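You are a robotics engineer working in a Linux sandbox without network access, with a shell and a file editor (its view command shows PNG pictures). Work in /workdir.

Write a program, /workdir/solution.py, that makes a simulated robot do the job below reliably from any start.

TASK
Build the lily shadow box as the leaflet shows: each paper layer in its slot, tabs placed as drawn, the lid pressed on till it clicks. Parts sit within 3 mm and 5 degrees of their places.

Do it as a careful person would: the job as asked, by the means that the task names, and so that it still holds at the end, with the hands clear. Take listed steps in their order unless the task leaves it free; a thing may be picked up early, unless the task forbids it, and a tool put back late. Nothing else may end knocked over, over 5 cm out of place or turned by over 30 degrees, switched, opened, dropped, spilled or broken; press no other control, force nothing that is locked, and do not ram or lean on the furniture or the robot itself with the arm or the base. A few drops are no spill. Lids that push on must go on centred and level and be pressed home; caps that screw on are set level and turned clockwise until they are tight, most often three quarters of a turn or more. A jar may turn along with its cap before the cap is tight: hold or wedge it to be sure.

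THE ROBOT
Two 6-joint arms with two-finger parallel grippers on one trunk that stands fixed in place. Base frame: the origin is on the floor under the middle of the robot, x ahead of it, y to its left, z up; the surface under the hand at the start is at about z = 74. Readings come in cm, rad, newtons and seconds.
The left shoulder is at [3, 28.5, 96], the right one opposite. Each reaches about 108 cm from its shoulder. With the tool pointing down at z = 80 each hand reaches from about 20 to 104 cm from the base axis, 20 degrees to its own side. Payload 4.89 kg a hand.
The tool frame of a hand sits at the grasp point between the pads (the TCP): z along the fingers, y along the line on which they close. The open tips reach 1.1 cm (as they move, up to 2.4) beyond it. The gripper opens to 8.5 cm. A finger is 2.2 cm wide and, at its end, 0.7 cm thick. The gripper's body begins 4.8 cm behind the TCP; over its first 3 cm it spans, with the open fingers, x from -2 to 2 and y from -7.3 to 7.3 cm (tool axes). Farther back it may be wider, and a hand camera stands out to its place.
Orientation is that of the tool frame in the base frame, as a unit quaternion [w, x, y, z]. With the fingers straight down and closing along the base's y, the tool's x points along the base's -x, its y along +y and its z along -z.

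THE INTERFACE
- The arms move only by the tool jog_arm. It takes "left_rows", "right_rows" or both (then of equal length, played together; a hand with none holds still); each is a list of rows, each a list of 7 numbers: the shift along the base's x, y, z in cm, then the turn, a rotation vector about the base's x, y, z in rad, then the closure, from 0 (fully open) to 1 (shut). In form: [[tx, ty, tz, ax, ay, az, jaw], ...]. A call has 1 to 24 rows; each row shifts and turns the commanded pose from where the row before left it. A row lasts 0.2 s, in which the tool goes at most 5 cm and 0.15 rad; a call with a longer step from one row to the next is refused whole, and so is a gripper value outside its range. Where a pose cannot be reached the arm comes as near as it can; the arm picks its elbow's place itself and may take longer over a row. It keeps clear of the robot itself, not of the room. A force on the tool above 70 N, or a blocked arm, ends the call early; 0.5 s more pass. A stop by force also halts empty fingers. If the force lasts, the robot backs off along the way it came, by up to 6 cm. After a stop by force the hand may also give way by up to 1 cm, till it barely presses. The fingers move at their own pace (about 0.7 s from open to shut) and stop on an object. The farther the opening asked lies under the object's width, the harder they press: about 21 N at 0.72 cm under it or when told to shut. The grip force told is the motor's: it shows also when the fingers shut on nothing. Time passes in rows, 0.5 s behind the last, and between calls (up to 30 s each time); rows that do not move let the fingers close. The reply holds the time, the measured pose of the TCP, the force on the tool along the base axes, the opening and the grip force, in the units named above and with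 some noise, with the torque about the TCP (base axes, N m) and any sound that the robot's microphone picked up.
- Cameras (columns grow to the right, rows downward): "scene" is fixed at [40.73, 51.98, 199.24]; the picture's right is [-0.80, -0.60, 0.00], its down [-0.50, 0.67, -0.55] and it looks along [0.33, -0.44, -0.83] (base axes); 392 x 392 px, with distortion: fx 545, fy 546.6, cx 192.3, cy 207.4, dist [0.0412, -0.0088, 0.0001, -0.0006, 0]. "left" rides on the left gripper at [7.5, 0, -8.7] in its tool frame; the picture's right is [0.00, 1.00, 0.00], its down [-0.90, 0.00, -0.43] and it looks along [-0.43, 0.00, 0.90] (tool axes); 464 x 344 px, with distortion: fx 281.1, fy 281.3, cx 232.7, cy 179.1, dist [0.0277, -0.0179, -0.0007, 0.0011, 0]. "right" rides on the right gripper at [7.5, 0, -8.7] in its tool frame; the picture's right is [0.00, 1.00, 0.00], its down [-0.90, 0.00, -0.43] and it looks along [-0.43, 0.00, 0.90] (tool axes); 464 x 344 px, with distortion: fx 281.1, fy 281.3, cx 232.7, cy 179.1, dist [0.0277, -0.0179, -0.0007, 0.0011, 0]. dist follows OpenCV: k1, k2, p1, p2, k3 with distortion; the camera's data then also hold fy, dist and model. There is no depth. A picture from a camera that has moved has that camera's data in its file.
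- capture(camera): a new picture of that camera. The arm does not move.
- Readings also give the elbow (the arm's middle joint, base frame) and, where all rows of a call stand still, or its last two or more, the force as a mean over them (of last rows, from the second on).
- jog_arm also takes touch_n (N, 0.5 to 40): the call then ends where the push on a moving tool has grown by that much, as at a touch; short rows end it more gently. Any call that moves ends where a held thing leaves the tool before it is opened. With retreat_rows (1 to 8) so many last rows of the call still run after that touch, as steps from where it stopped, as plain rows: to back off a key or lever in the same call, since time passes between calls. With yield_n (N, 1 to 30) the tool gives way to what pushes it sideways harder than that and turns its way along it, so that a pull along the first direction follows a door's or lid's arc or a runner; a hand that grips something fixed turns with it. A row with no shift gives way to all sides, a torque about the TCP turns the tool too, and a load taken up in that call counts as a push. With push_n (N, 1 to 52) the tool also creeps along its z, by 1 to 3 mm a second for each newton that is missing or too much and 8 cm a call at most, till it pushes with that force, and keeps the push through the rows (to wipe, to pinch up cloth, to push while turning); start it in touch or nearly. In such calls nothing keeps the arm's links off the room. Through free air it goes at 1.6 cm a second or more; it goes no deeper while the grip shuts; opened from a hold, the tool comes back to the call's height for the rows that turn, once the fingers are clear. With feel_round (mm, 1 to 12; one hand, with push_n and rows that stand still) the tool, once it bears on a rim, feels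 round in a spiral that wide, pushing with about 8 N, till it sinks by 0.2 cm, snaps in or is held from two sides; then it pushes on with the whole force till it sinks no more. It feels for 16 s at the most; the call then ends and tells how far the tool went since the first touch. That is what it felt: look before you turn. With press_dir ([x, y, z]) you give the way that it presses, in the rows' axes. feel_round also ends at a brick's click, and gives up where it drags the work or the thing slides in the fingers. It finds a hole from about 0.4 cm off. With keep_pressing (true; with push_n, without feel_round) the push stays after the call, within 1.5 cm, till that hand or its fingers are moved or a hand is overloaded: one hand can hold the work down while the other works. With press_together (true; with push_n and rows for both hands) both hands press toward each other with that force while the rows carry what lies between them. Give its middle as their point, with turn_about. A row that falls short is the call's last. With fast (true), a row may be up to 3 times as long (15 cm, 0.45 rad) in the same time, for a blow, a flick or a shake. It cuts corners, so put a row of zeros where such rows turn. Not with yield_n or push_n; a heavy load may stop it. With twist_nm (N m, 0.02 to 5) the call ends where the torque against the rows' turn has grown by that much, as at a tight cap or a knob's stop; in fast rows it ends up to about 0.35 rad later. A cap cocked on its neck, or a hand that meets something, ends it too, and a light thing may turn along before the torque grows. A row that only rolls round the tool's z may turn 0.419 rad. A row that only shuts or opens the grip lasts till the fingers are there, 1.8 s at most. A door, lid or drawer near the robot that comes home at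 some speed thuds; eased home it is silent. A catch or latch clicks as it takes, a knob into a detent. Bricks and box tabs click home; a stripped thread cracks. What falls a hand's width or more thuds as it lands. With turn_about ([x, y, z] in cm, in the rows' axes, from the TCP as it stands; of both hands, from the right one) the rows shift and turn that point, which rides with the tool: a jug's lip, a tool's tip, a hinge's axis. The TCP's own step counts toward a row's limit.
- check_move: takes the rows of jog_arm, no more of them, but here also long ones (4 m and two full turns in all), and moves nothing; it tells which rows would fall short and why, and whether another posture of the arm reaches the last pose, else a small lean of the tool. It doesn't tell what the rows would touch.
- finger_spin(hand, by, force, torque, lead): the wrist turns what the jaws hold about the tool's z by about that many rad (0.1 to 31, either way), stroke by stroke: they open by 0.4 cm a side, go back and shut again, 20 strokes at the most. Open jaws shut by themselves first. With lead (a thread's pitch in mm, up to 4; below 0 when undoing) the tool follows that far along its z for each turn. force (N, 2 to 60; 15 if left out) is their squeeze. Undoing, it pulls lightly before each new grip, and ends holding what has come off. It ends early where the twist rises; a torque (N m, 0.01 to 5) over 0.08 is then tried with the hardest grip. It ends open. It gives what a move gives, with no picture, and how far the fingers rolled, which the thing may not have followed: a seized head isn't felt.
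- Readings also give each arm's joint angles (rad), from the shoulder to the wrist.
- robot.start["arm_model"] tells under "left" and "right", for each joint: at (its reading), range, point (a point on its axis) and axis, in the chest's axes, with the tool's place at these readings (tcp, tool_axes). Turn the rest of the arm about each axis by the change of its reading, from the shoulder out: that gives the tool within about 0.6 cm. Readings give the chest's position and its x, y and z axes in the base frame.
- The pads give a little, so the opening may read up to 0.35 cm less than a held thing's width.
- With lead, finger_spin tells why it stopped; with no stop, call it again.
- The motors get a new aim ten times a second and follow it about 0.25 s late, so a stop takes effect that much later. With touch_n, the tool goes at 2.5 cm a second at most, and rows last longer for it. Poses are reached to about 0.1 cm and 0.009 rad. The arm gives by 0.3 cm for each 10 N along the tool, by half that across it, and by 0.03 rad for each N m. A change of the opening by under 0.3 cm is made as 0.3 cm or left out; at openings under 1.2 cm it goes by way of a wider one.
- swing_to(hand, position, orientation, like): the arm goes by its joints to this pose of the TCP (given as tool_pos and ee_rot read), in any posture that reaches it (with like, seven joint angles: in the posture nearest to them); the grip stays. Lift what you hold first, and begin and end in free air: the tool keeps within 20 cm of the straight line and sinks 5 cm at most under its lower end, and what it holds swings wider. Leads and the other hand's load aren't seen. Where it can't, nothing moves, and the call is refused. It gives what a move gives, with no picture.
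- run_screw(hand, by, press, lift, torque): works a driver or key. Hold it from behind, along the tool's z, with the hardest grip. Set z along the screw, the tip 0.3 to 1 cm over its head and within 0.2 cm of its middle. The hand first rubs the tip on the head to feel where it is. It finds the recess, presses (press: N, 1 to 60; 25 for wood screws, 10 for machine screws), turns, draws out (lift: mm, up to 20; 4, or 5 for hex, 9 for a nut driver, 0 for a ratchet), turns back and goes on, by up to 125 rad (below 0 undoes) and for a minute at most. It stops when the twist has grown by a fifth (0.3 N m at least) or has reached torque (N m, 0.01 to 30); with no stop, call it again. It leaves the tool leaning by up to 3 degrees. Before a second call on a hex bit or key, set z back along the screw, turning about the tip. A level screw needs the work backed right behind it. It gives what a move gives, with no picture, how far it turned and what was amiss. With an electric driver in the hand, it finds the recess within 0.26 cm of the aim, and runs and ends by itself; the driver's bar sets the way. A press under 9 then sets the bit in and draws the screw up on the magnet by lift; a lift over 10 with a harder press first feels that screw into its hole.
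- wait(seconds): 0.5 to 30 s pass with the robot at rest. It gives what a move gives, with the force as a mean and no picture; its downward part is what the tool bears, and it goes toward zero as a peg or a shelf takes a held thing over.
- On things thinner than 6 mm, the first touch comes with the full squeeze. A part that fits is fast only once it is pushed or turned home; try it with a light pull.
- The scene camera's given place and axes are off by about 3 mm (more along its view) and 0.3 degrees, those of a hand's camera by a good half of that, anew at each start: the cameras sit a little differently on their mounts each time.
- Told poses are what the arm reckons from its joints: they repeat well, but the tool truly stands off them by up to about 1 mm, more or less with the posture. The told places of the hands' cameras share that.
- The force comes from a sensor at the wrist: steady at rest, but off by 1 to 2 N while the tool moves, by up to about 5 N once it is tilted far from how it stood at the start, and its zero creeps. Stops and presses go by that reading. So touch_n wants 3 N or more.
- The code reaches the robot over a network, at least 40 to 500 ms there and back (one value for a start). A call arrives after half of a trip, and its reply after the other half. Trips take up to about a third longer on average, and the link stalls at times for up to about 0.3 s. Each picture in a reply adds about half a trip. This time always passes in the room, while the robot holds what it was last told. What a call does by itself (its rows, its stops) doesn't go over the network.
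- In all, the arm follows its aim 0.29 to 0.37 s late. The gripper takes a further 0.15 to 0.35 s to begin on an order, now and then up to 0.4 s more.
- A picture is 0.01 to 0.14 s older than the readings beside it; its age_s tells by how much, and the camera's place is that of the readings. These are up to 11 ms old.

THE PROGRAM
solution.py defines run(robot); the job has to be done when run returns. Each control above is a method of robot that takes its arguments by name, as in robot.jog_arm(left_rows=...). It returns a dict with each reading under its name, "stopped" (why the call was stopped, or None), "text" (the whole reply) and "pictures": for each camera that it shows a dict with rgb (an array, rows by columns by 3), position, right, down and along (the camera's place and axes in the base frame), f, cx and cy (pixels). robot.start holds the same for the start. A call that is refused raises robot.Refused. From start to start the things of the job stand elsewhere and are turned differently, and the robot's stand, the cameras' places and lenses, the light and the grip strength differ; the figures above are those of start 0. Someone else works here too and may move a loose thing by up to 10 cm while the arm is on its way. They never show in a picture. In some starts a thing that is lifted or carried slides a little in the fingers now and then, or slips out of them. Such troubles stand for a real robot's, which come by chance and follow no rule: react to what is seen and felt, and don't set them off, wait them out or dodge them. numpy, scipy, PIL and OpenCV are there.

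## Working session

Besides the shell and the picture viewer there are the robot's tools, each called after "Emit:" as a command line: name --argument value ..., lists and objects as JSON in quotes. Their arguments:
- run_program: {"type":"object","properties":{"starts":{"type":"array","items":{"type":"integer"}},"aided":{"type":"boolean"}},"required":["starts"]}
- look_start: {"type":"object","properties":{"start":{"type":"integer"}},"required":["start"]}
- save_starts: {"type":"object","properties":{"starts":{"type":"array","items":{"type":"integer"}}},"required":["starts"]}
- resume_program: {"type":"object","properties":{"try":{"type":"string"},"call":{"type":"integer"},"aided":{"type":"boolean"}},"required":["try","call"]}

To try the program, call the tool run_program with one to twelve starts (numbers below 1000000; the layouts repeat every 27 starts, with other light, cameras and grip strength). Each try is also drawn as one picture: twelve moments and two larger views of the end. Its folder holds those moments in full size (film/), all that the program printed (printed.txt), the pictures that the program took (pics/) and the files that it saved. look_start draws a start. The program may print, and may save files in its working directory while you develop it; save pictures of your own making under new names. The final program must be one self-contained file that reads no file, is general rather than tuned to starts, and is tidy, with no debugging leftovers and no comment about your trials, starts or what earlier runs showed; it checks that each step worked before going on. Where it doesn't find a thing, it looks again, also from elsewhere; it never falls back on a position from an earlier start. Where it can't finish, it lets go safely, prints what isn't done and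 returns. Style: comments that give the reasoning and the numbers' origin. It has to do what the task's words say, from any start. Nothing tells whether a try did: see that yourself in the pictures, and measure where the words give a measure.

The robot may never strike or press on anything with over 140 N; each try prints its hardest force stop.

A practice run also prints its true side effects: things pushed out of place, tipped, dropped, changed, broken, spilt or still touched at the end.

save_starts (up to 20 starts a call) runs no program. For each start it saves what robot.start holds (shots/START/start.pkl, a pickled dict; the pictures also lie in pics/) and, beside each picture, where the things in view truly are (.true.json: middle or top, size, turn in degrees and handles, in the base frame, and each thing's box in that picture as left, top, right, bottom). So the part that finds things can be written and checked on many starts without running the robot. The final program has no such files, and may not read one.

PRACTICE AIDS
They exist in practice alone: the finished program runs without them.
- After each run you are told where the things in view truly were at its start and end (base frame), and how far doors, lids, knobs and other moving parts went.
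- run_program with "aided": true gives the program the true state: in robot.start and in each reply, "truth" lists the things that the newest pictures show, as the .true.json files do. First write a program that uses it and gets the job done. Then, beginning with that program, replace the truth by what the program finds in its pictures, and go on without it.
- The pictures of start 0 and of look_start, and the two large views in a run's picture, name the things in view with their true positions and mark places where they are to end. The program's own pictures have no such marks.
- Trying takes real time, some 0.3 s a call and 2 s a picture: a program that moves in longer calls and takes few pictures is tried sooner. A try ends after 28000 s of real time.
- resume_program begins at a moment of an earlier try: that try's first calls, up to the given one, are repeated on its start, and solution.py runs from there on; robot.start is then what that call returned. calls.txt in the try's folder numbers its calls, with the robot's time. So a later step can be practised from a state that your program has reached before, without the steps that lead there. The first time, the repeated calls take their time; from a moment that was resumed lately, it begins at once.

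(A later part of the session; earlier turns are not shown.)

```bash
cd /workdir; cat src/30_vision.py
```

```text
# ----------------------------------------------------------------------------------------------
# Seeing: a coarse search by colour, then a fit of the parts' edges in one or more pictures.
# ----------------------------------------------------------------------------------------------
# How far things may be off a guess, along and about x, y and z:
ON_TABLE = (0.6, 0.6, 0.05, 0, 0, 0.05)             # a thing that stands on the table,
ANYHOW = (0.6, 0.6, 0.6, 0.1, 0.1, 0.1)             # one that has fallen,
NEARLY = (0.2, 0.2, 0.2, 0.015, 0.015, 0.015)       # one that was fitted before,
IN_RACK = (0.25, 0.05, 0.4, 0.03, 0.02, 0)          # a layer that leans in its rail,
IN_HAND = (0.5, 0, 0.3, 0, 0.08, 0)                 # a thing that lies flat between the pads (tool axes),
MOUNT = (0.2, 0.2, 0.4, 0.004, 0.004, 0.004)        # a camera on its mount,
SWAY = (0.07, 0.07, 0.07, 0.0007, 0.0007, 0.0007)   # and the arm under it, in one picture.
TAB_SHOWS = 0.22    # see tab_shows
FOUND, SURE = 0.55, 0.75    # supports: a part in full view has 0.75 or more, one that is partly covered less


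class Guess:
    """A pose to be fitted, with how far it may be off (0: not at all) along and about the axes
    of a pivot, which is the pose itself unless another is given."""

    def __init__(self, T, spread=(0,) * 6, pivot=None):
        self.place(T, spread, pivot)

    def place(self, T, spread=(0,) * 6, pivot=None):
        self.prior = T if pivot is None else pivot
        self.offset, self.spread, self.change = inverse(self.prior) @ T, np.array(spread, float), np.zeros(6)

    @property
    def pivot(self):
        return self.prior @ pose(self.change[:3], self.change[3:])

    @property
    def T(self):
        return self.pivot @ self.offset


class Body(Guess):
    """A part at a guessed pose. After a fit, support is the share of its edges in view that were
    found where the pose puts them, and seen is the length of those in pixels."""

    def __init__(self, shape, T, spread=(0,) * 6, pivot=None):
        super().__init__(T, spread, pivot)
        self.shape, self.support, self.seen = shape, 0.0, 0.0

    @property
    def points(self):
        return apply(self.T, self.shape.points)

    @property
    def middle(self):
        return apply(self.T, self.shape.middle)


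class Camera:
    """How a camera sits off its told place, and the colour in which it last showed the table."""

    def __init__(self):
        self.mount, self.table_tint = Guess(np.eye(4)), None


def gripper_solids(width):
    """Hull of a gripper in its tool frame: the two pads, finger links, knuckles, body, camera."""
    tip, solids = tip_reach(width), []
    for half, thick, back in ((1.1, 0.7, 0), (1.5, 2.0, 1.8), (1.3, 4.0, 4.3)):
        for sign in (1, -1):
            corners = [-half, sign * width / 2, tip - 7.5], [half, sign * (width / 2 + thick), tip - back]
            solids.append(np.sort(corners, axis=0))
    return np.array(solids + [cuboid((2.0, 5.3 + width / 4), (-6.3, -4.8)), cuboid((2.0, 6.4 + width / 9), (-10.3, -6.3)),
                              cuboid((4.0, 4.0), (-30, -7.8)), ((2.0, -3.0, -12.0), (10.0, 3.0, -7.5))])


def tip_reach(width):
    """How far the finger tips stand beyond the TCP: 2.4 cm shut, 1.1 cm open, on an arc between."""
    return 2.4 - 1.3 * (width / 8.5) ** 2.5


def hidden(points, eye, T, solids):
    """Which of the points are hidden from the eye by cuboids given in the frame T."""
    back = inverse(T)
    points = apply(back, points)
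    rays = apply(back, eye) - points + 1e-9
    out = np.zeros(len(points), bool)
    for low, high in solids:
        a, b = (low - points) / rays, (high - points) / rays
        enter, leave = np.minimum(a, b).max(axis=1), np.maximum(a, b).min(axis=1)
        out |= (enter < leave) & (leave > 0) & (enter < 1)
    return out


def sample(image, uv):
    uv = np.asarray(uv, np.float32)
    return cv2.remap(image, uv[..., 0], uv[..., 1], cv2.INTER_CUBIC, borderMode=cv2.BORDER_REPLICATE)


class View:
    """A picture, its camera, and the grippers ([(tool pose, opening)]) that may be in the way."""

    def __init__(self, picture, camera, grippers):
        self.told = frame(picture["position"], np.array(picture["right"]), picture["along"])
        self.mount = camera.mount
        self.sway = Guess(np.eye(4), SWAY)
        self.focal = np.array([picture["f"], picture.get("fy", picture["f"])])
        self.centre = np.array([picture["cx"], picture["cy"]])
        self.distortion = picture.get("dist", np.zeros(5))
        self.blockers = [(T, gripper_solids(width)[:-1] + [[-0.2], [0.2]]) for T, width in grippers]
        rgb = np.asarray(picture["rgb"], np.float32) + 2
        self.size = np.array(rgb.shape[1::-1])
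        red, blue, green = camera.table_tint = self.table_tint(rgb, camera.table_tint)
        self.image = rgb / np.exp(5 * green + np.array([red, 0, blue], np.float32)).astype(np.float32)
        self.glare = rgb.max(axis=-1) > 248
        self.features = {}

    @property
    def T(self):
        return self.told @ self.mount.T @ self.sway.T

    def project(self, points):
        """Pixels of base-frame points, and which of them lie in the picture."""
        p = apply(inverse(self.T), points)
        depth = np.maximum(p[..., 2], 0.1)
        x, y = np.clip(p[..., 0] / depth, -1.5, 1.5), np.clip(p[..., 1] / depth, -1.5, 1.5)
        k1, k2, p1, p2, k3 = self.distortion
        r2 = x * x + y * y
        radial = 1 + r2 * (k1 + r2 * (k2 + r2 * k3))
        uv = self.centre + self.focal * np.stack([x * radial + 2 * p1 * x * y + p2 * (r2 + 2 * x * x),
                                                  y * radial + p1 * (r2 + 2 * y * y) + 2 * p2 * x * y], -1)
        return uv, (p[..., 2] > 2) & ((uv > 2) & (uv < self.size - 3)).all(axis=-1)

    def sees(self, points, bodies=()):
        """Which points lie in the picture and behind neither a gripper nor one of the bodies."""
        ok = self.project(points)[1]
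        eye = self.T[:3, 3]
        for T, solids in self.blockers:
            ok[ok] = ~hidden(points[ok], eye, T, solids)
        for body in bodies:
            behind = np.flatnonzero(ok)[hidden(points[ok], eye, body.T, body.shape.solids)]
            if len(behind):
                ok[behind] = ~hidden(points[behind], eye, body.T, body.shape.pieces)
        return ok

    def behind(self, points):
        """Where the lines of sight through the points meet the table's level."""
        eye = self.T[:3, 3]
        return eye + (points - eye) * (eye[2] - TABLE_Z) / np.maximum(eye[2] - points[:, 2:], 0.1)

    def table_tint(self, rgb, last):
        """The commonest colour where the table top is in the picture, as log(red / green),
        log(blue / green) and a fifth of log(green). A camera keeps its colour cast, so after its
        first picture, which shows mostly bare table, only colours near the last one count."""
        points = all_of(np.arange(64, 100, 0.7), np.arange(-55, 55, 0.7), [TABLE_Z])
        uv, inside = self.project(points)
        uv = np.round(uv[inside]).astype(int)
        pixels = cv2.GaussianBlur(rgb, (0, 0), 1)
        logs = np.log(pixels[uv[:, 1], uv[:, 0]] if len(uv) > 200 else pixels[::8, ::8].reshape(-1, 3))
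        tints = np.column_stack([logs[:, 0] - logs[:, 1], logs[:, 2] - logs[:, 1], 0.2 * logs[:, 1]])
        if last is not None:
            tints = tints[(np.abs(tints - last) < (0.06, 0.06, 0.12)).all(axis=1)]
            if len(tints) < 30:
                return last
        tries = tints[::len(tints) // 100 + 1]
        for _ in range(4):
            weights = np.exp(-((tints - tries[:, None]) ** 2).sum(axis=2) / (2 * 0.03 ** 2))
            tries = weights @ tints / weights.sum(axis=1, keepdims=True)
        return tries[weights.sum(axis=1).argmax()]

    def feature(self, name):
        """An image that is high where the picture is light, warm, cold, or of one of the COLOURS."""
        if not self.features:
            r, g, b = np.moveaxis(cv2.GaussianBlur(self.image, (0, 0), 0.6), -1, 0)
            warm = 3 * (r - b) / (r + b)
            self.features = {"light": np.minimum((g + b) / 2, 1.8), "warm": warm, "cold": -warm}
            tint = np.stack([np.log(r / g), np.log(b / g), np.log(g)], -1)
            odds = {}
            for colour, (rg, bg, level) in COLOURS.items():
                # Strong colours fade with blur and glare, so they get a wider range than pale ones.
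                spread = 0.06 + 0.22 * np.hypot(rg + 0.07, bg - 0.07)
                off = (tint - [rg, bg, np.log(level)]) / [spread, spread, 0.35]
                odds[colour] = np.exp(-0.5 * (off ** 2).sum(axis=-1))
            total = sum(odds.values()) + 0.02
            self.features.update({colour: (o / total).astype(np.float32) for colour, o in odds.items()})
            self.features["glare"] = self.features["white"] * self.glare
            # Overexposed, cream looks white. In the shade the table's light makes it warmer as it gets darker.
            off = np.linalg.norm(tint[..., :2] - (-0.035, -0.075) - tint[..., 2:] * (-0.1, 0.13), axis=-1) / 0.035
            shaded = (np.exp(-0.5 * off ** 2) * (g > 1)).astype(np.float32)
            self.features["cream"] = np.maximum(self.features["cream"] + self.features["glare"], shaded)
            self.features["paper"] = sum(self.features[colour] for colour in TABS)
        return self.features[name]

    def shows(self, colour, whites):
        """An image that is 1 where the colour is the likeliest one. Glare on the white bodies isn't cream."""
        image = self.feature(colour)
        if colour == "cream":
            known = np.zeros_like(image)
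            for body in whites:
                cv2.fillConvexPoly(known, cv2.convexHull(self.project(body.points)[0].astype(np.int32)), 1)
            image = image - self.feature("glare") * cv2.dilate(known, np.ones((5, 5)))
        return np.clip(3 * image - 0.9, 0, 1)


def over_table(points, table):
    front, right, left = table
    return (points[..., 0] > front) & (points[..., 1] > right) & (points[..., 1] < left)


def search(shape, views, base, half, angles, count=1, apart=2, cell=0.5):
    """Slide the shape's marks over the xy plane of `base` (+-half) and turn them about its z.
    Returns the best distinct places as [(score, pose)]."""
    margin = int(max(np.hypot(*p[:2]) for p, _, _ in shape.marks) / cell) + 2
    nx, ny = (int(h / cell) for h in half)
    xs, ys = (np.arange(-n - margin, n + margin + 1) * cell for n in (nx, ny))
    plane = np.stack([*np.meshgrid(xs, ys, indexing="ij"), np.zeros((len(xs), len(ys)))], -1)
    maps = {}
    for z in {p[2] for p, _, _ in shape.marks}:
        points = apply(base, plane + z * Z)
        looks = [(v, v.project(points)[0], v.sees(points.reshape(-1, 3)).reshape(plane.shape[:2])) for v in views]
        seen = sum(ok.astype(np.float32) for _, _, ok in looks)
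        for colour in {c for p, c, _ in shape.marks if p[2] == z}:
            # Out of sight counts as plain table.
            plain = float(colour in ("light", "table"))
            total = sum((sample(v.feature(colour), uv) - plain) * ok for v, uv, ok in looks)
            maps[z, colour] = total / np.maximum(seen, 1)
    scores = np.zeros((len(angles), 2 * nx + 1, 2 * ny + 1), np.float32)
    for score, angle in zip(scores, angles):
        turn = pose(turn=angle * Z)[:2, :2]
        for p, colour, weight in shape.marks:
            i, j = margin + np.round(turn @ p[:2] / cell).astype(int)
            score += weight * maps[p[2], colour][i:i + 2 * nx + 1, j:j + 2 * ny + 1]
    found, apart = [], int(apart / cell)
    for _ in range(count):
        k, i, j = np.unravel_index(scores.argmax(), scores.shape)
        found.append((float(scores[k, i, j]), base @ pose(((i - nx) * cell, (j - ny) * cell, 0), angles[k] * Z)))
        scores[:, max(i - apart, 0):i + apart + 1, max(j - apart, 0):j + apart + 1] = -9
    return found


def search_space(shape, views, middle, half, scenery, whites, table, guesses, count=8, cell=0.5):
    """Poses for a part that may lie anyhow within +-half of a point. Each cell of that space is
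    rated by how many of the views that see it show the part's colour there; the marks are then
    moved through the cells from many random beginnings. Returns the best poses, and the guesses,
    as [(score, pose)]."""
    axes = [np.arange(m - h, m + h, cell) for m, h in zip(middle, half)] + [TABLE_Z + np.arange(-0.8, 29, cell)]
    cells, size = all_of(*axes), np.array([len(axis) for axis in axes])
    marks, colours, weights = map(np.array, zip(*shape.marks))
    ratings = {colour: np.zeros(len(cells), np.float32) for colour in dict.fromkeys(colours)}
    looks = [(uv.astype(np.float32).reshape(size[0], -1, 2), inside) for uv, inside in (v.project(cells) for v in views)]
    for colour, rating in ratings.items():
        shows = np.array([sample(v.shows(colour, whites), uv).ravel() * inside for v, (uv, inside) in zip(views, looks)])
        some = (shows.sum(axis=0) > 0.25 * np.sum([inside for _, inside in looks], axis=0)) & (cells[:, 2] > TABLE_Z - 0.5)
        seen = np.array([v.sees(cells[some], scenery) for v in views])
        if colour in ("cream", "white"):        # a bright floor looks like these
            seen &= [over_table(v.behind(cells[some]), table) for v in views]
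        rating[some] = ((shows[:, some] * seen).sum(axis=0) / np.maximum(seen.sum(axis=0) + 0.5, 2.5)) ** 2
    first = np.array([list(ratings).index(colour) for colour in colours]) * len(cells)
    own = marks[weights > 0]
    centre, rng = own.mean(axis=0), np.random.default_rng(0)
    corners = np.concatenate([all_of(*np.transpose(solid)) for solid in shape.solids]) - centre

    def rate(turns, places, blur):
        """Scores of these poses of the marks' centre, after lifting them out of the table."""
        places[:, 2] = np.maximum(places[:, 2], TABLE_Z - (turns[:, 2] @ corners.T).min(axis=1))
        spots = (marks - centre) @ turns.transpose(0, 2, 1) + places[:, None]
        index = np.clip(np.rint((spots - cells[0]) / cell).astype(int), 0, size - 1)
        return blurred[blur][first + index @ (size[1] * size[2], size[2], 1)] @ weights * over_table(places, table)

    def climb(turns, places, blur, stride):
        scores = rate(turns, places, blur)
        for stride in np.geomspace(stride, stride / 4, 80):
            new = (Rotation.from_rotvec(rng.normal(0, stride / 8, places.shape)).as_matrix() @ turns,
                   places + rng.normal(0, stride, places.shape))
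            new_scores = rate(*new, blur)
            better = new_scores > scores
            turns[better], places[better], scores[better] = new[0][better], new[1][better], new_scores[better]
        return turns, places, scores

    def best(turns, places, scores, count, apart):
        """So many distinct poses at one spot, and half as many elsewhere, as a spot may only look right."""
        chosen = []
        for k in np.argsort(-scores):
            away = np.linalg.norm(places[chosen] - places[k], axis=1)
            unlike = away + 7 * np.abs(turns[chosen] - turns[k]).max(axis=(1, 2))
            if len(chosen) < 1.5 * count and (away < 12).sum() < count and (unlike > apart).all():
                chosen.append(k)
        return turns[chosen], places[chosen], scores[chosen]

    blurred = {blur: np.concatenate([gaussian_filter(r.reshape(size), blur / cell).ravel() for r in ratings.values()])
               for blur in (0.6, 0.2)}
    odds = ratings[colours[0]].astype(float) ** 2 * over_table(cells, table) + 1e-12
    # A fallen part mostly stands about as it was held (the first guess), or lies on a face.
    quarters, many = Rotation.create_group("O").as_matrix(), 7000
    turns = np.concatenate([Rotation.from_quat(rng.normal(size=(many, 4))).as_matrix(),
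                            Rotation.from_rotvec(rng.normal(0, 0.3, (many, 3))).as_matrix() @ guesses[0][:3, :3],
                            Rotation.from_rotvec(rng.uniform(0, 7, (many, 1)) * Z).as_matrix() @ rng.choice(quarters, many)])
    places = cells[rng.choice(len(cells), len(turns), p=odds / odds.sum())]
    places -= np.einsum("nij,nj->ni", turns, rng.choice(own, len(turns)) - centre)
    keep = np.argsort(-rate(turns, places, 0.6))[:600]
    turns, places, _ = best(*climb(turns[keep], places[keep], 0.6, 0.9), 16, 3)
    # A part that fits one way nearly fits when turned over or by a quarter, so try all those.
    turns, places = (turns[:, None] @ quarters).reshape(-1, 3, 3), places.repeat(len(quarters), axis=0)
    found = best(*climb(turns, places, 0.2, 0.35), count, 2)
    return ([(score, frame(place - R @ centre, R[:, 0], R[:, 2])) for R, place, score in zip(*found)]
            + [(rate(T[None, :3, :3], apply(T, [centre]), 0.2)[0], T) for T in guesses])


def find_edges(view, body, others, reach):
    """Look across each visible edge sample of the body, within reach pixels, for the edge in the
    picture. Returns the samples' points, outward normals in the picture, the offsets found along
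    these, their weights (0 where nothing was found) and the edge length that each stands for."""
    shape, T = body.shape, body.T
    points = apply(T, shape.edges[:, 0])
    along, face1, face2 = (shape.edges[:, k] @ T[:3, :3].T for k in (1, 2, 3))
    to_eye = view.T[:3, 3] - points
    to_eye /= np.linalg.norm(to_eye, axis=1, keepdims=True)
    shows1, shows2 = (face1 * to_eye).sum(axis=1), (face2 * to_eye).sum(axis=1)
    use = np.where(shape.creases, shows1 > 0.15, shows1 * shows2 < 0)
    use[use] = view.sees((points + 0.06 * (face1 + face2) + 0.3 * to_eye)[use], [body, *others])
    outward = np.where(shape.creases[:, None], face2, face1 + face2)[use]
    points, along, cues = points[use], along[use], shape.cues[use]
    if not len(points):
        return points, np.zeros((0, 2)), *np.zeros((3, 0))
    uv = view.project(points)[0]
    tangent = view.project(points + 0.4 * along)[0] - uv
    length = np.linalg.norm(tangent, axis=1)
    tangent /= length[:, None] + 1e-9
    normal = tangent[:, ::-1] * [1, -1]
    normal *= np.sign(((view.project(points + 0.1 * outward)[0] - uv) * normal).sum(axis=1))[:, None]

    offsets = np.arange(-reach - 1, reach + 1.01, 0.5)
    lines = [uv[:, None] + offsets[:, None] * normal[:, None] + s * tangent[:, None] for s in (-1.2, 0, 1.2)]
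    if reach > 2:       # far from the answer, only an edge of the right kind will do
        profile = np.zeros(lines[0].shape[:2])
        for cue in set(cues):
            profile[cues == cue] = np.mean([sample(view.feature(cue), line[cues == cue]) for line in lines], axis=0)
        slope = profile[:, :-2] - profile[:, 2:]
    else:               # near it, the plain colour change places the edge without bias
        profile = np.mean([sample(view.image, line) for line in lines], axis=0)
        slope = np.linalg.norm(profile[:, :-2] - profile[:, 2:], axis=-1)
    offsets = offsets[2:-2]
    before, middle, after = slope[:, :-2], slope[:, 1:-1], slope[:, 2:]
    peaks = np.where((middle >= before) & (middle > after), middle, 0) * np.exp(-(offsets / reach) ** 2 / 2)
    best = np.arange(len(points)), peaks.argmax(axis=1)
    before, middle, after = before[best], middle[best], after[best]
    offset = offsets[best[1]] + np.clip(0.25 * (after - before) / (2 * middle - before - after + 1e-9), -0.5, 0.5)
    weight = np.clip((peaks[best] - 0.025) / 0.1, 0, 1)     # camera grain gives slopes up to about 0.025
    return points, normal, offset, weight, np.minimum(length, 5)


def fit(views, bodies, scenery=(), reaches=(8, 6, 4, 3, 2, 1.5, 1.5)):
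    """Move the bodies and cameras, as far as their spreads allow, till the bodies' edges lie on
    the pictures' (robust Gauss-Newton). The scenery only hides things."""
    guesses = list({id(g): g for g in [*bodies, *(v.mount for v in views), *(v.sway for v in views)]}.values())
    column = {id(g): slice(6 * k, 6 * k + 6) for k, g in enumerate(guesses)}
    stiffness = np.concatenate([1 / np.maximum(g.spread, 1e-7) ** 2 for g in guesses])
    for reach in reaches:
        rows, offsets, weights, lengths, owners = [], [], [], [], []
        for view, (index, body) in itertools.product(views, enumerate(bodies)):
            others = [b for b in [*bodies, *scenery] if b is not body]
            points, normal, offset, weight, length = find_edges(view, body, others, reach)
            seen, own = apply(inverse(view.T), points), apply(inverse(body.pivot), points)
            # How the edge moves along its normal in the picture as the point moves before the camera.
            pull = np.column_stack([normal, -(normal * seen[:, :2]).sum(axis=1) / seen[:, 2]])
            pull *= view.focal[0] / seen[:, 2:]
            own_pull = pull @ view.T[:3, :3].T @ body.pivot[:3, :3]
            row = np.zeros((len(points), len(stiffness)))
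            row[:, column[id(body)]] = np.hstack([own_pull, np.cross(own, own_pull)])
            row[:, column[id(view.mount)]] = row[:, column[id(view.sway)]] = -np.hstack([pull, np.cross(seen, pull)])
            for table, values in zip((rows, offsets, weights, lengths, owners),
                                     (row, offset, weight, length, np.full(len(points), index))):
                table.append(values)
        rows, offsets, weights, lengths, owners = map(np.concatenate, (rows, offsets, weights, lengths, owners))
        so_far, move = np.concatenate([g.change for g in guesses]), np.zeros(len(stiffness))
        for scale in np.geomspace(reach, 0.25 * reach, 5):
            trust = weights * lengths / (1 + ((offsets - rows @ move) / scale) ** 2) ** 2
            move = np.linalg.solve((rows.T * trust) @ rows + np.diag(stiffness),
                                   rows.T @ (trust * offsets) - stiffness * so_far)
        for g in guesses:
            g.change = g.change + move[column[id(g)]]
    hits = (np.abs(offsets - rows @ move) < 0.7) * np.minimum(2 * weights, 1) * lengths
    for index, body in enumerate(bodies):
        body.seen = hits[owners == index].sum()
        body.support = body.seen / max(lengths[owners == index].sum(), 1)


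def sideways_support(shape, T, views, scenery):
    """A layer's frame is nearly square, so it may pass for one at T when it is turned by a quarter."""
    centre = pose((0, -(LAYER_HEIGHT + TAB_HEIGHT) / 2, 0))
    bodies = [Body(shape, T @ centre @ pose(turn=turn * Z) @ inverse(centre), (0.6, 0.6, 0.1, 0, 0, 0.05), T @ centre)
              for turn in (np.pi / 2, -np.pi / 2)]
    for body in bodies:
        fit(views, [body], scenery)
    return max(body.support for body in bodies)


def tab_shows(name, T, views, scenery):
    """How clearly the views agree on the layer's colour at the tab of a layer at T, and not just above it.
    That is 0.3 or more where the layer is there, 0.2 at most if it is a slot off, raised or turned round."""

    def colour_at(heights):
        points = apply(T, all_of(TABS[name] + np.array([-0.7, 0, 0.7]), heights, [0]))
        shares = [sample(v.feature(name), v.project(points)[0][None]).mean() for v in views if v.sees(points, scenery).all()]
        return np.quantile(shares, 0.25) ** 2 if len(shares) > 1 else 0

    return colour_at((-1.1, -0.5)) - colour_at((0.8, 1.3))


def window_in_front(views, box, scenery):
    """Above 0 if the window is on the side of the box that its pose calls the front. Across the
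    window's border the colour changes by 0.3 of the table's or more, on the back wall by 0.1 at most."""
    border = [((sign * WINDOW_HALF, z), (-sign, 0)) for sign in (1, -1) for z in np.linspace(2.6, 10.2, 10)]
    border += [((x, WINDOW_BOTTOM), (0, 1)) for x in np.linspace(-5, 5, 12)]
    spots, inward = np.moveaxis(np.array(border), 1, 0)
    vote = 0.0
    for view, sign, y in itertools.product(views, (1, -1), (BOX_HALF[1] + 0.05, BOX_INNER[1] - 0.05)):
        pair = [apply(box.T, np.insert(spots + d * inward, 1, -sign * y, axis=1)) for d in (0.45, -0.4)]
        inside, outside = (sample(view.image, view.project(points)[0][None])[0] for points in pair)
        seen = view.sees(pair[0], [box, *scenery]) & view.sees(pair[1], [box, *scenery])
        vote += sign * (np.minimum(np.linalg.norm(inside - outside, axis=1), 0.4) - 0.2)[seen].sum()
    return vote


def table_edges(views):
    """The x of the table's front edge and the y of its right and left edges: the lines along which
    the colour changes most steadily. An edge that doesn't show counts as at the end of the view."""

    def edge(across, along, axes):
        points = all_of(across, along, [TABLE_Z])[:, axes].reshape(len(across), len(along), 3)
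        change, seen = np.zeros((2, len(across) - 4))
        for view in views:
            colours = sample(view.image, view.project(points)[0])
            ok = view.sees(points.reshape(-1, 3)).reshape(points.shape[:2])
            ok = ok[4:] & ok[:-4]
            change += (np.minimum(np.linalg.norm(colours[4:] - colours[:-4], axis=-1), 0.2) * ok).sum(axis=1)
            seen += ok.sum(axis=1)
        change = change / np.maximum(seen, 15)
        best = np.argmax(change > 0.9 * change.max()) if change.max() > 0.12 else np.flatnonzero(seen >= 15)[-1]
        return across[best + 2]

    # Each is looked for from the table outward.
    front = edge(np.arange(72, 48, -0.5), np.arange(-50, 50, 1.0), [0, 1, 2])
    return front, *(edge(sign * np.arange(52, 75, 0.5), front + np.arange(2, 25, 0.5), [1, 0, 2]) for sign in (-1, 1))
```

```bash
cd /workdir; sed -n 1,370p src/60_job.py
```

```text
# ----------------------------------------------------------------------------------------------
# The job.
# ----------------------------------------------------------------------------------------------
SEATS = [pose(BAND_Z[1] * Z, turn * Z) for turn in (0, np.pi)]      # the lid on the box, either way round


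class Rack(Body):
    def __init__(self, T):
        super().__init__(rack_shape(range(4)), T, ON_TABLE)
        self.hand = "left" if T[1, 3] > 0 else "right"
        self.layers = {}                # name: the layer's pose in the rack's frame
        self.pulled = np.zeros(3)       # how far the robot has moved it

    def contents(self):
        return [Body(LAYERS[name], self.T @ T, IN_RACK) for name, T in self.layers.items()]

    def reach(self, places, names, slant=1):
        """The reach to spare in lifting these layers out, with the rack at the places."""
        ways = np.array([T for name in names for T in out_of_rack(name, self.layers[name], slant)])
        return spare_reach(self.hand, on_table(places)[..., None, :, :] @ ways).min(axis=-1)


class Job:
    def __init__(self, robot):
        self.rig = Rig(robot)
        self.arms = self.rig.arms
        self.box = self.lid = self.table = None
        self.layer = None               # the one that is out of its rack and not yet home
        self.racks, self.built, self.closed = [], [], False

    # ---- what stands where -------------------------------------------------------------------

    def free_arms(self):
        return {name: arm for name, arm in self.arms.items() if not arm.load}

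    def bodies(self, but=None):
        """All that is on the table, without one thing and what it holds."""
        held = [arm.load for arm in self.arms.values()]
        bodies = [part for part in (self.lid, self.layer) if part and part is not but and part not in held]
        if but is not self.box:
            bodies += [self.box, *self.layers_in_box()]
        return bodies + [body for rack in self.racks if rack is not but for body in (rack, *rack.contents())]

    def points(self, but=None):
        return np.concatenate([body.points for body in self.bodies(but)])

    def layers_in_box(self):
        return [Body(LAYERS[name], self.box.T @ in_box(name)) for name in self.built]

    def footprints(self, *things):
        return [(place_of(thing.T), RACK_HALF if thing in self.racks else BAND_HALF) for thing in things]

    def overview(self, higher=0):
        """Pictures of the whole table, two by each free hand."""
        views = []
        for arm in self.free_arms().values():
            arm.other.park()
            arm.set_opening(FULL_OPEN)
            for eye, target in (((58, 30, 120), (79, 28, TABLE_Z)), ((62, 8, 118), (86, 6, TABLE_Z))):
                eye = np.add(eye, (higher, -higher, higher))
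                views.append(arm.look(looking(arm.name, eye * (1, arm.side, 1), np.multiply(target, (1, arm.side, 1)))))
            arm.park()
        return views

    def look_round(self, point):
        """Four close pictures of a point, by the nearer free hand."""
        arm = max(self.free_arms().values(), key=lambda arm: arm.side * point[1])
        arm.other.park()
        eyes = point + [(-17, 0, 24), (-2, 17 * arm.side, 25), (9, 0, 28), (-2, -17 * arm.side, 25)]
        return [arm.look(looking(arm.name, eye, point), max(CLEAR_Z, point[2] + 16)) for eye in eyes]

    def survey(self):
        """Find everything, from further viewpoints if need be."""
        for arm in self.arms.values():
            arm.camera.mount = Guess(np.eye(4), MOUNT)
        views = []
        for higher in (0, 6, -5):
            views += self.overview(higher)
            if self.find_all(views):
                self.table = table_edges(views)
                log('table',self.table)
                for arm in self.arms.values():
                    arm.camera.mount = Guess(arm.camera.mount.T)
                return
        raise Trouble("the box, the lid and two racks with eight layers are not all to be seen")

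    def find_all(self, views):
        area = pose((80, 0, TABLE_Z)), (22, 54), np.radians(np.arange(-180, 0, 5))
        self.box = Body(box_shape(), search(box_shape(), views, *area)[0][1], ON_TABLE)
        self.lid = Part("lid", lid_shape(), search(lid_shape(), views, *area)[0][1], SEATS, lid_grips())
        self.racks = [Rack(T) for _, T in search(rack_shape(range(4)), views, *area, count=2, apart=14)]
        # Share the colours out among the places in the racks. The layers of a rack all face one way.
        slots = list(itertools.product(self.racks, range(4)))
        scores = np.array([[[search(LAYERS[name], views, rack.T @ in_rack(place) @ facing, (0.5, 0.5), [0])[0][0]
                             for facing in FACINGS] for name in TABS] for rack, place in slots])
        colours = linear_sum_assignment(-scores.max(axis=2))[1]
        scores = scores[range(8), colours].reshape(2, 4, 2)
        for (rack, place), colour in zip(slots, colours):
            facing = FACINGS[scores[self.racks.index(rack)].sum(axis=0).argmax()]
            rack.layers[list(TABS)[colour]] = in_rack(place) @ facing
        layers = [layer for rack in self.racks for layer in rack.contents()]
        fit(views, [self.box, self.lid, *self.racks], layers)
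        self.face_window(views)
        return scores.max(axis=2).min() > 0.05 and all(b.support > FOUND for b in (self.box, self.lid, *self.racks))

    def face_window(self, views):
        """The box looks alike from both ends, but for the window."""
        vote = window_in_front(views, self.box, self.bodies(but=self.box))
        log('window vote',vote)
        if vote < 0:
            self.box.place(self.box.T @ pose(turn=np.pi * Z), ON_TABLE)

    def find_again(self, thing, views):
        """Fit a thing where it last stood; unless that is sure, also look for it near there, then farther off."""
        last, others = on_table(place_of(thing.T)), self.bodies(but=thing)
        if thing in self.racks:
            thing.shape = rack_shape([round(T[1, 3] / RACK_PITCH + 1.5) for T in thing.layers.values()])

        def guesses():
            yield last
            for half in (13, 28):
                for _, T in search(thing.shape, views, last, (half, half), np.radians(np.arange(-80, 81, 5)), count=3):
                    if all(gap(T, rack.T)[0] > 10 for rack in self.racks if rack is not thing):
                        yield T

        best, support = last, FOUND
        for T in guesses():
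            thing.place(T, ON_TABLE)
            held = thing.contents() if thing in self.racks else self.layers_in_box() if thing is self.box else []
            fit(views, [thing], held + others)
            log('  find',self.nm(thing),place_of(thing.T),'moved %.2f'%gap(last,thing.T)[0],'sup %.2f seen %.0f'%(thing.support,thing.seen),self.err(thing))
            if thing.support > support and thing.seen > 100:
                best, support = thing.T, thing.support
            if support > SURE:
                break
        thing.place(best, ON_TABLE)
        return support > FOUND

    def locate(self, thing, arm):
        """Look at box or rack from where the hand is, else from above, else from all round.
        Returns whether it stands within 1 cm of where it was thought to."""
        last = thing.T
        if self.find_again(thing, [arm.look()]):
            return gap(last, thing.T)[0] < 1 and gap(last, thing.T)[1] < 0.1
        above = looking(arm.name, last[:3, 3] + (-16, 4 * arm.side, 42), last[:3, 3])
        if not (self.find_again(thing, [arm.look(above)]) or self.find_again(thing, self.overview())):
            raise Trouble("the box or a rack is no longer to be seen")
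        return False

    def find_in_slot(self, layer, views):
        """Whether the layer stands in one of the free slots, either way round; if so, it is placed there."""
        scenery = [self.box, *self.layers_in_box()]
        poses = [self.box.T @ in_box(name) @ facing for name in TABS if name not in self.built for facing in FACINGS]
        scores = [tab_shows(layer.name, T, views, scenery) for T in poses]
        best = Body(layer.shape, poses[np.argmax(scores)], (0.1, 0.1, 0.1, 0, 0, 0))
        fit(views, [best], scenery, reaches=(2, 1.5))
        log('  in slot?',layer.name,np.argmax(scores),'%.2f sup %.2f'%(max(scores),best.support),self.off(layer,best.T))
        found = max(scores) > TAB_SHOWS and best.support > FOUND
        if found:
            layer.place(best.prior)
        return found

    def fit_fallen(self, part, views, middle, half):
        """Fit a part that may lie anyhow. Returns whether it was found, and where it is likeliest to be."""
        if part is self.layer and self.find_in_slot(part, views):
            return True, part.middle
        scenery = self.bodies(but=part)
        solid = np.concatenate([body.points for body in scenery])
        options = []
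        whites = [body for body in (self.box, self.lid) if body is not part]
        guesses = [part.T, *(self.box.T @ T for T in part.homes)]
        for score, T in search_space(part.shape, views, middle, half, scenery, whites, self.table, guesses):
            body = Body(part.shape, T, ANYHOW, T @ pose(part.shape.middle))
            fit(views, [body], scenery)
            # Nothing lies in the table, in another thing or in the box beside the slots, or hangs in the air.
            near = distances(part.shape.pieces, body.T, solid)
            sunk = TABLE_Z - body.points[over_table(body.points, self.table), 2].min(initial=np.inf)
            overlap = max((near < -0.12).sum() / 60 - 1, 0)     # a fit that is 2 mm off in a rail cuts 60 points
            possible = (-0.5 < near.min(initial=-sunk) < 0.7 and over_table(body.middle, self.table)
                        and distance([cuboid(BOX_INNER, (0, BOX_HEIGHT))], self.box.T, [body.middle]) > 0)
            log('     cand %.2f sup %.2f seen %.0f overlap %.1f'%(score,body.support,body.seen,overlap),possible,self.off(part,body.T))
            options.append(((score + body.support - overlap / 2) * (possible and body.seen > 60 and score > 0.02), body, sunk))
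        worth, body, sunk = max(options, key=lambda option: option[0])
        log('  fallen',part.name,'%.2f sup %.2f'%(worth,body.support),body.middle,self.off(part,body.T))
        found = worth > 0 and body.support > FOUND
        if found:
            part.place(shifted(body.T, max(sunk, 0) * Z))
        return found, (body if worth > 0.5 else part).middle

    def find_fallen(self, part):
        """Look for a part near where it last was, then all over the table; first from afar, then closely."""
        area = part.middle[:2], (26, 26)
        part.place(shifted(part.T, (TABLE_Z + RACK_PLATE - part.points[:, 2].min()) * Z))
        views = []
        for higher in (0, 6, -5):
            views += self.overview(higher)
            for thing in (self.box, *self.racks):
                self.find_again(thing, views)
            _, spot = self.fit_fallen(part, views, *area)
            views += self.look_round(spot)
            found, _ = self.fit_fallen(part, views, *area)
            if found and (np.linalg.norm(part.middle - spot) < 8 or higher):
                return
            area = (self.table[0] + 24, 0), (28, 64)
        raise Trouble(f"the {part} is nowhere to be seen")

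    def confirm(self, part, views):
        """Whether a part is where it is thought to be; its pose is refined by the views."""
        part.place(part.T, NEARLY, part.T @ pose(part.shape.middle))
        fit(views, [part], self.bodies(but=part), reaches=(5, 4, 3, 2, 1.5, 1.5))
        log('  confirm',part.name,'%.2f %.0f'%(part.support,part.seen),part.change,self.off(part,part.T))
        return part.support > FOUND - 0.1

    def sight(self, arm, others=(), earlier=()):
        """Fit the arm's load, and other things, in new pictures of both hands and any earlier ones, and
        take the grip as it now is. The load may have swung between the pads, so several angles are
        tried. Returns whether the load was made out."""
        views, part, fits = [*earlier, arm.look(), arm.other.look()], arm.load, []
        if arm.dropped:
            raise Lost
        places = [on_table(place_of(thing.T)) for thing in others]
        scenery = [body for body in self.bodies() if body not in others]
        for swing in (0, 0.12, -0.12, 0.25, -0.25, 0.4, -0.4):
            part.place(arm.T @ pose(turn=swing * Y) @ inverse(arm.grip.T), IN_HAND if arm.grip.working else ANYHOW, arm.T)
            for thing, T in zip(others, places):
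                thing.place(T, ON_TABLE)
            fit(views, [part, *others], scenery)
            fits.append((part.support, part.T))
            log('  sight',part.name,swing,'%.2f'%part.support,['%.2f'%t.support for t in others],part.change,self.off(part,part.T))
            if part.support > SURE:
                break
        support, T = max(fits, key=lambda option: option[0])
        found = support > FOUND
        if found and support < SURE and part is self.layer:
            found = sideways_support(part.shape, T, views, [*scenery, *others]) < support + 0.12
            log('  not sideways',found)
        if found:
            arm.grip = arm.grip._replace(T=inverse(T) @ arm.T)
        part.place(arm.load_pose)
        return found

    def sight_over_box(self, arm):
        if not self.sight(arm, [self.box]):
            raise Lost

    # ---- carrying layers and the lid, and getting them back when they have fallen ------------

    def go(self, arm, goal, margin=1.5):
        """Up, across and down to the goal, at the least height at which hand and load clear all else.
        Where the way down is narrow, it is felt."""
        if arm.dropped:
            raise Lost
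        other, solids = arm.other, gripper_solids(arm.width)
        points = [self.points(), apply(other.T, gripper_skin(round(other.width)))]
        points = np.concatenate(points + ([apply(other.load_pose, other.load.shape.points)] if other.load else []))

        def clear(T):
            return (arm_clearance(arm.name, solids, T, points) > margin
                    and (not arm.load or clearance(arm.load.shape.solids, T @ inverse(arm.grip.T), points) > margin))

        for height in np.arange(min(arm.T[2, 3], goal[2, 3]) if arm.load else CLEAR_Z, 116, 0.7):
            over = [raised(arm.name, T, height) for T in (arm.T, goal)]
            if all(map(clear, line(arm.name, *over, 1.5, 0.1))):
                break
        else:
            log('  go: no clear height')
            over = [raised(arm.name, T, 108) for T in (arm.T, goal)]
        if all(map(clear, line(arm.name, over[1], goal, 1.5, 0.1))):
            arm.move(*over, goal, shift=3)
        else:
            log('  go: felt')
            arm.move(*over, shift=3)
            arm.move(goal, shift=3, touch_n=15)

    def rake(self, arm, T, way):
        """Press the shut finger tips on a part at T, and draw it along."""
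        arm.other.park()
        arm.set_opening(0)
        self.go(arm, shifted(T, 4 * Z))
        arm.move(T, shift=0.5, touch_n=8)
        arm.jog(np.outer([0] * 8 + [1 / 16] * 16, [*way, 0, 0, 0]), push_n=10, press_dir=[0, 0, -1])
        log('  raked',arm.T[:3,3],arm.force)
        arm.move(raised(arm.name, arm.T, CLEAR_Z))

    def try_grip(self, arm, part, grip):
        """Returns whether the arm has got hold of the part and has eased it free."""
        arm.other.park()
        arm.set_opening(grip.thickness + PLAY)
        self.go(arm, backed(part.T @ grip.T, 6))
        if self.confirm(part, [arm.look()]) and arm.grasp(part, grip, 0.1 if grip.working else 0.35):
            arm.load, arm.grip = part, grip
            free = plan_lift(arm.name, part, grip, self.points())
            log('  lift',*step(arm.T,free),arm.width)
            arm.move(free, shift=0.8, turn=0.08, touch_n=12)
            if gap(arm.T, free)[0] < 0.5:
                return True
            arm.release()
        log('  PICK FAILED',arm.width)
        arm.move(raised(arm.name, arm.T, CLEAR_Z + 6))
        return False

    def pick_up(self, part, works):
        """Returns the arm that holds the part, taken as it lay or after it was drawn to a better place."""
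        failed, ways = [], []
        for _ in range(12):
            hands, points = self.free_arms(), self.points(but=part)
            cost, hand, grip = plan_pick(part, hands, works, points, failed)
            rake = cost > AWKWARD and plan_rake(part, hands, works, points, self.table, cost - 6 - 2 * len(ways), ways)
            if rake:
                log('  rake: cost %.1f'%cost,rake[0],rake[1][:3,3],rake[2],'lean %.2f'%lean(rake[1]))
                ways.append(rake[2])
                self.rake(self.arms[rake[0]], *rake[1:])
            elif hand:
                log('  pick',part.name,hand,'thick',grip.thickness,'drawback %.1f cost %.1f'%(grip.drawback,cost),grip.T[:3,3],'lean %.2f'%lean(part.T@grip.T))
                failed.append(part.T @ grip.T)
                if self.try_grip(self.arms[hand], part, grip):
                    return self.arms[hand]
            self.find_fallen(part)
        raise Trouble(f"the {part} can't be picked up")

    def hand_over(self, giver, works):
        part, taker = giver.load, giver.other
        if taker.load:
            raise Lost
        T, grip = plan_hand_over(giver, works, self.points(), self.table)
        log('  hand over',apply(T,part.shape.middle),'lean %.2f %.2f'%(lean(T@giver.grip.T),lean(T@grip.T)),'to',grip.thickness,'%.1f'%grip.drawback,grip.working)
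        taker.park()
        self.go(giver, T @ giver.grip.T)
        # From their grips both hands may see a layer edge-on, so the taker first looks from aside.
        middle = apply(T, part.shape.middle)
        taker.set_opening(FULL_OPEN)
        views = [taker.look(looking(taker.name, middle + (x, y * taker.side, z), middle), 107)
                 for x, y, z in ((-22, 15, 11), (6, 24, 15))]
        taker.set_opening(grip.thickness + PLAY + 0.6)
        self.go(taker, backed(T @ grip.T, 12))
        self.sight(giver, earlier=views)        # if it isn't made out, the grip as planned has to do
        taker.move(backed(part.T @ grip.T, 4), shift=2, touch_n=10)
        if not taker.grasp(part, grip):
            log('  HAND OVER FAILED',taker.width)
            raise Lost
        taker.load, taker.grip = part, grip
        giver.release(back=12)
        giver.park()
        return taker

    def fetch(self, part, rise=None):
        """Get a part that lies anyhow into a working grip; with a rise, into one that reaches so far over
        its home. Returns the arm."""

        def works(hand, grip):
            return grip.working and (rise is None or max(self.reach_over(hand, home @ grip.T, rise) for home in part.homes) > 0.3)

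        arm = self.pick_up(part, works)
        for _ in range(4):
            if works(arm.name, arm.grip):
                return arm
            arm = self.hand_over(arm, works)
        raise Lost

    def reach_over(self, hand, T, rise):
        return spare_reach(hand, self.box.T @ shifted(T, rise * Z))

    def set_down(self, arm, zones=()):
        """Put the load on a free part of the table, the tool straight down, and let it go."""
        part, tool = arm.load, frame((0, 0, 0), X, -Z)
        points = apply(tool @ inverse(arm.grip.T), part.shape.points)
        tool[:3, 3] = -np.array([*(points.min(axis=0) + points.max(axis=0))[:2] / 2, points[:, 2].min()])
        half = LID_HALF if part is self.lid and arm.grip.working else (9, 9)     # anything else will tip over
        standing = self.footprints(self.box, *self.racks, *([] if part is self.lid else [self.lid]))
        start = np.array([*apply(arm.load_pose, part.shape.middle)[:2], yaw_of(arm.T)])
```

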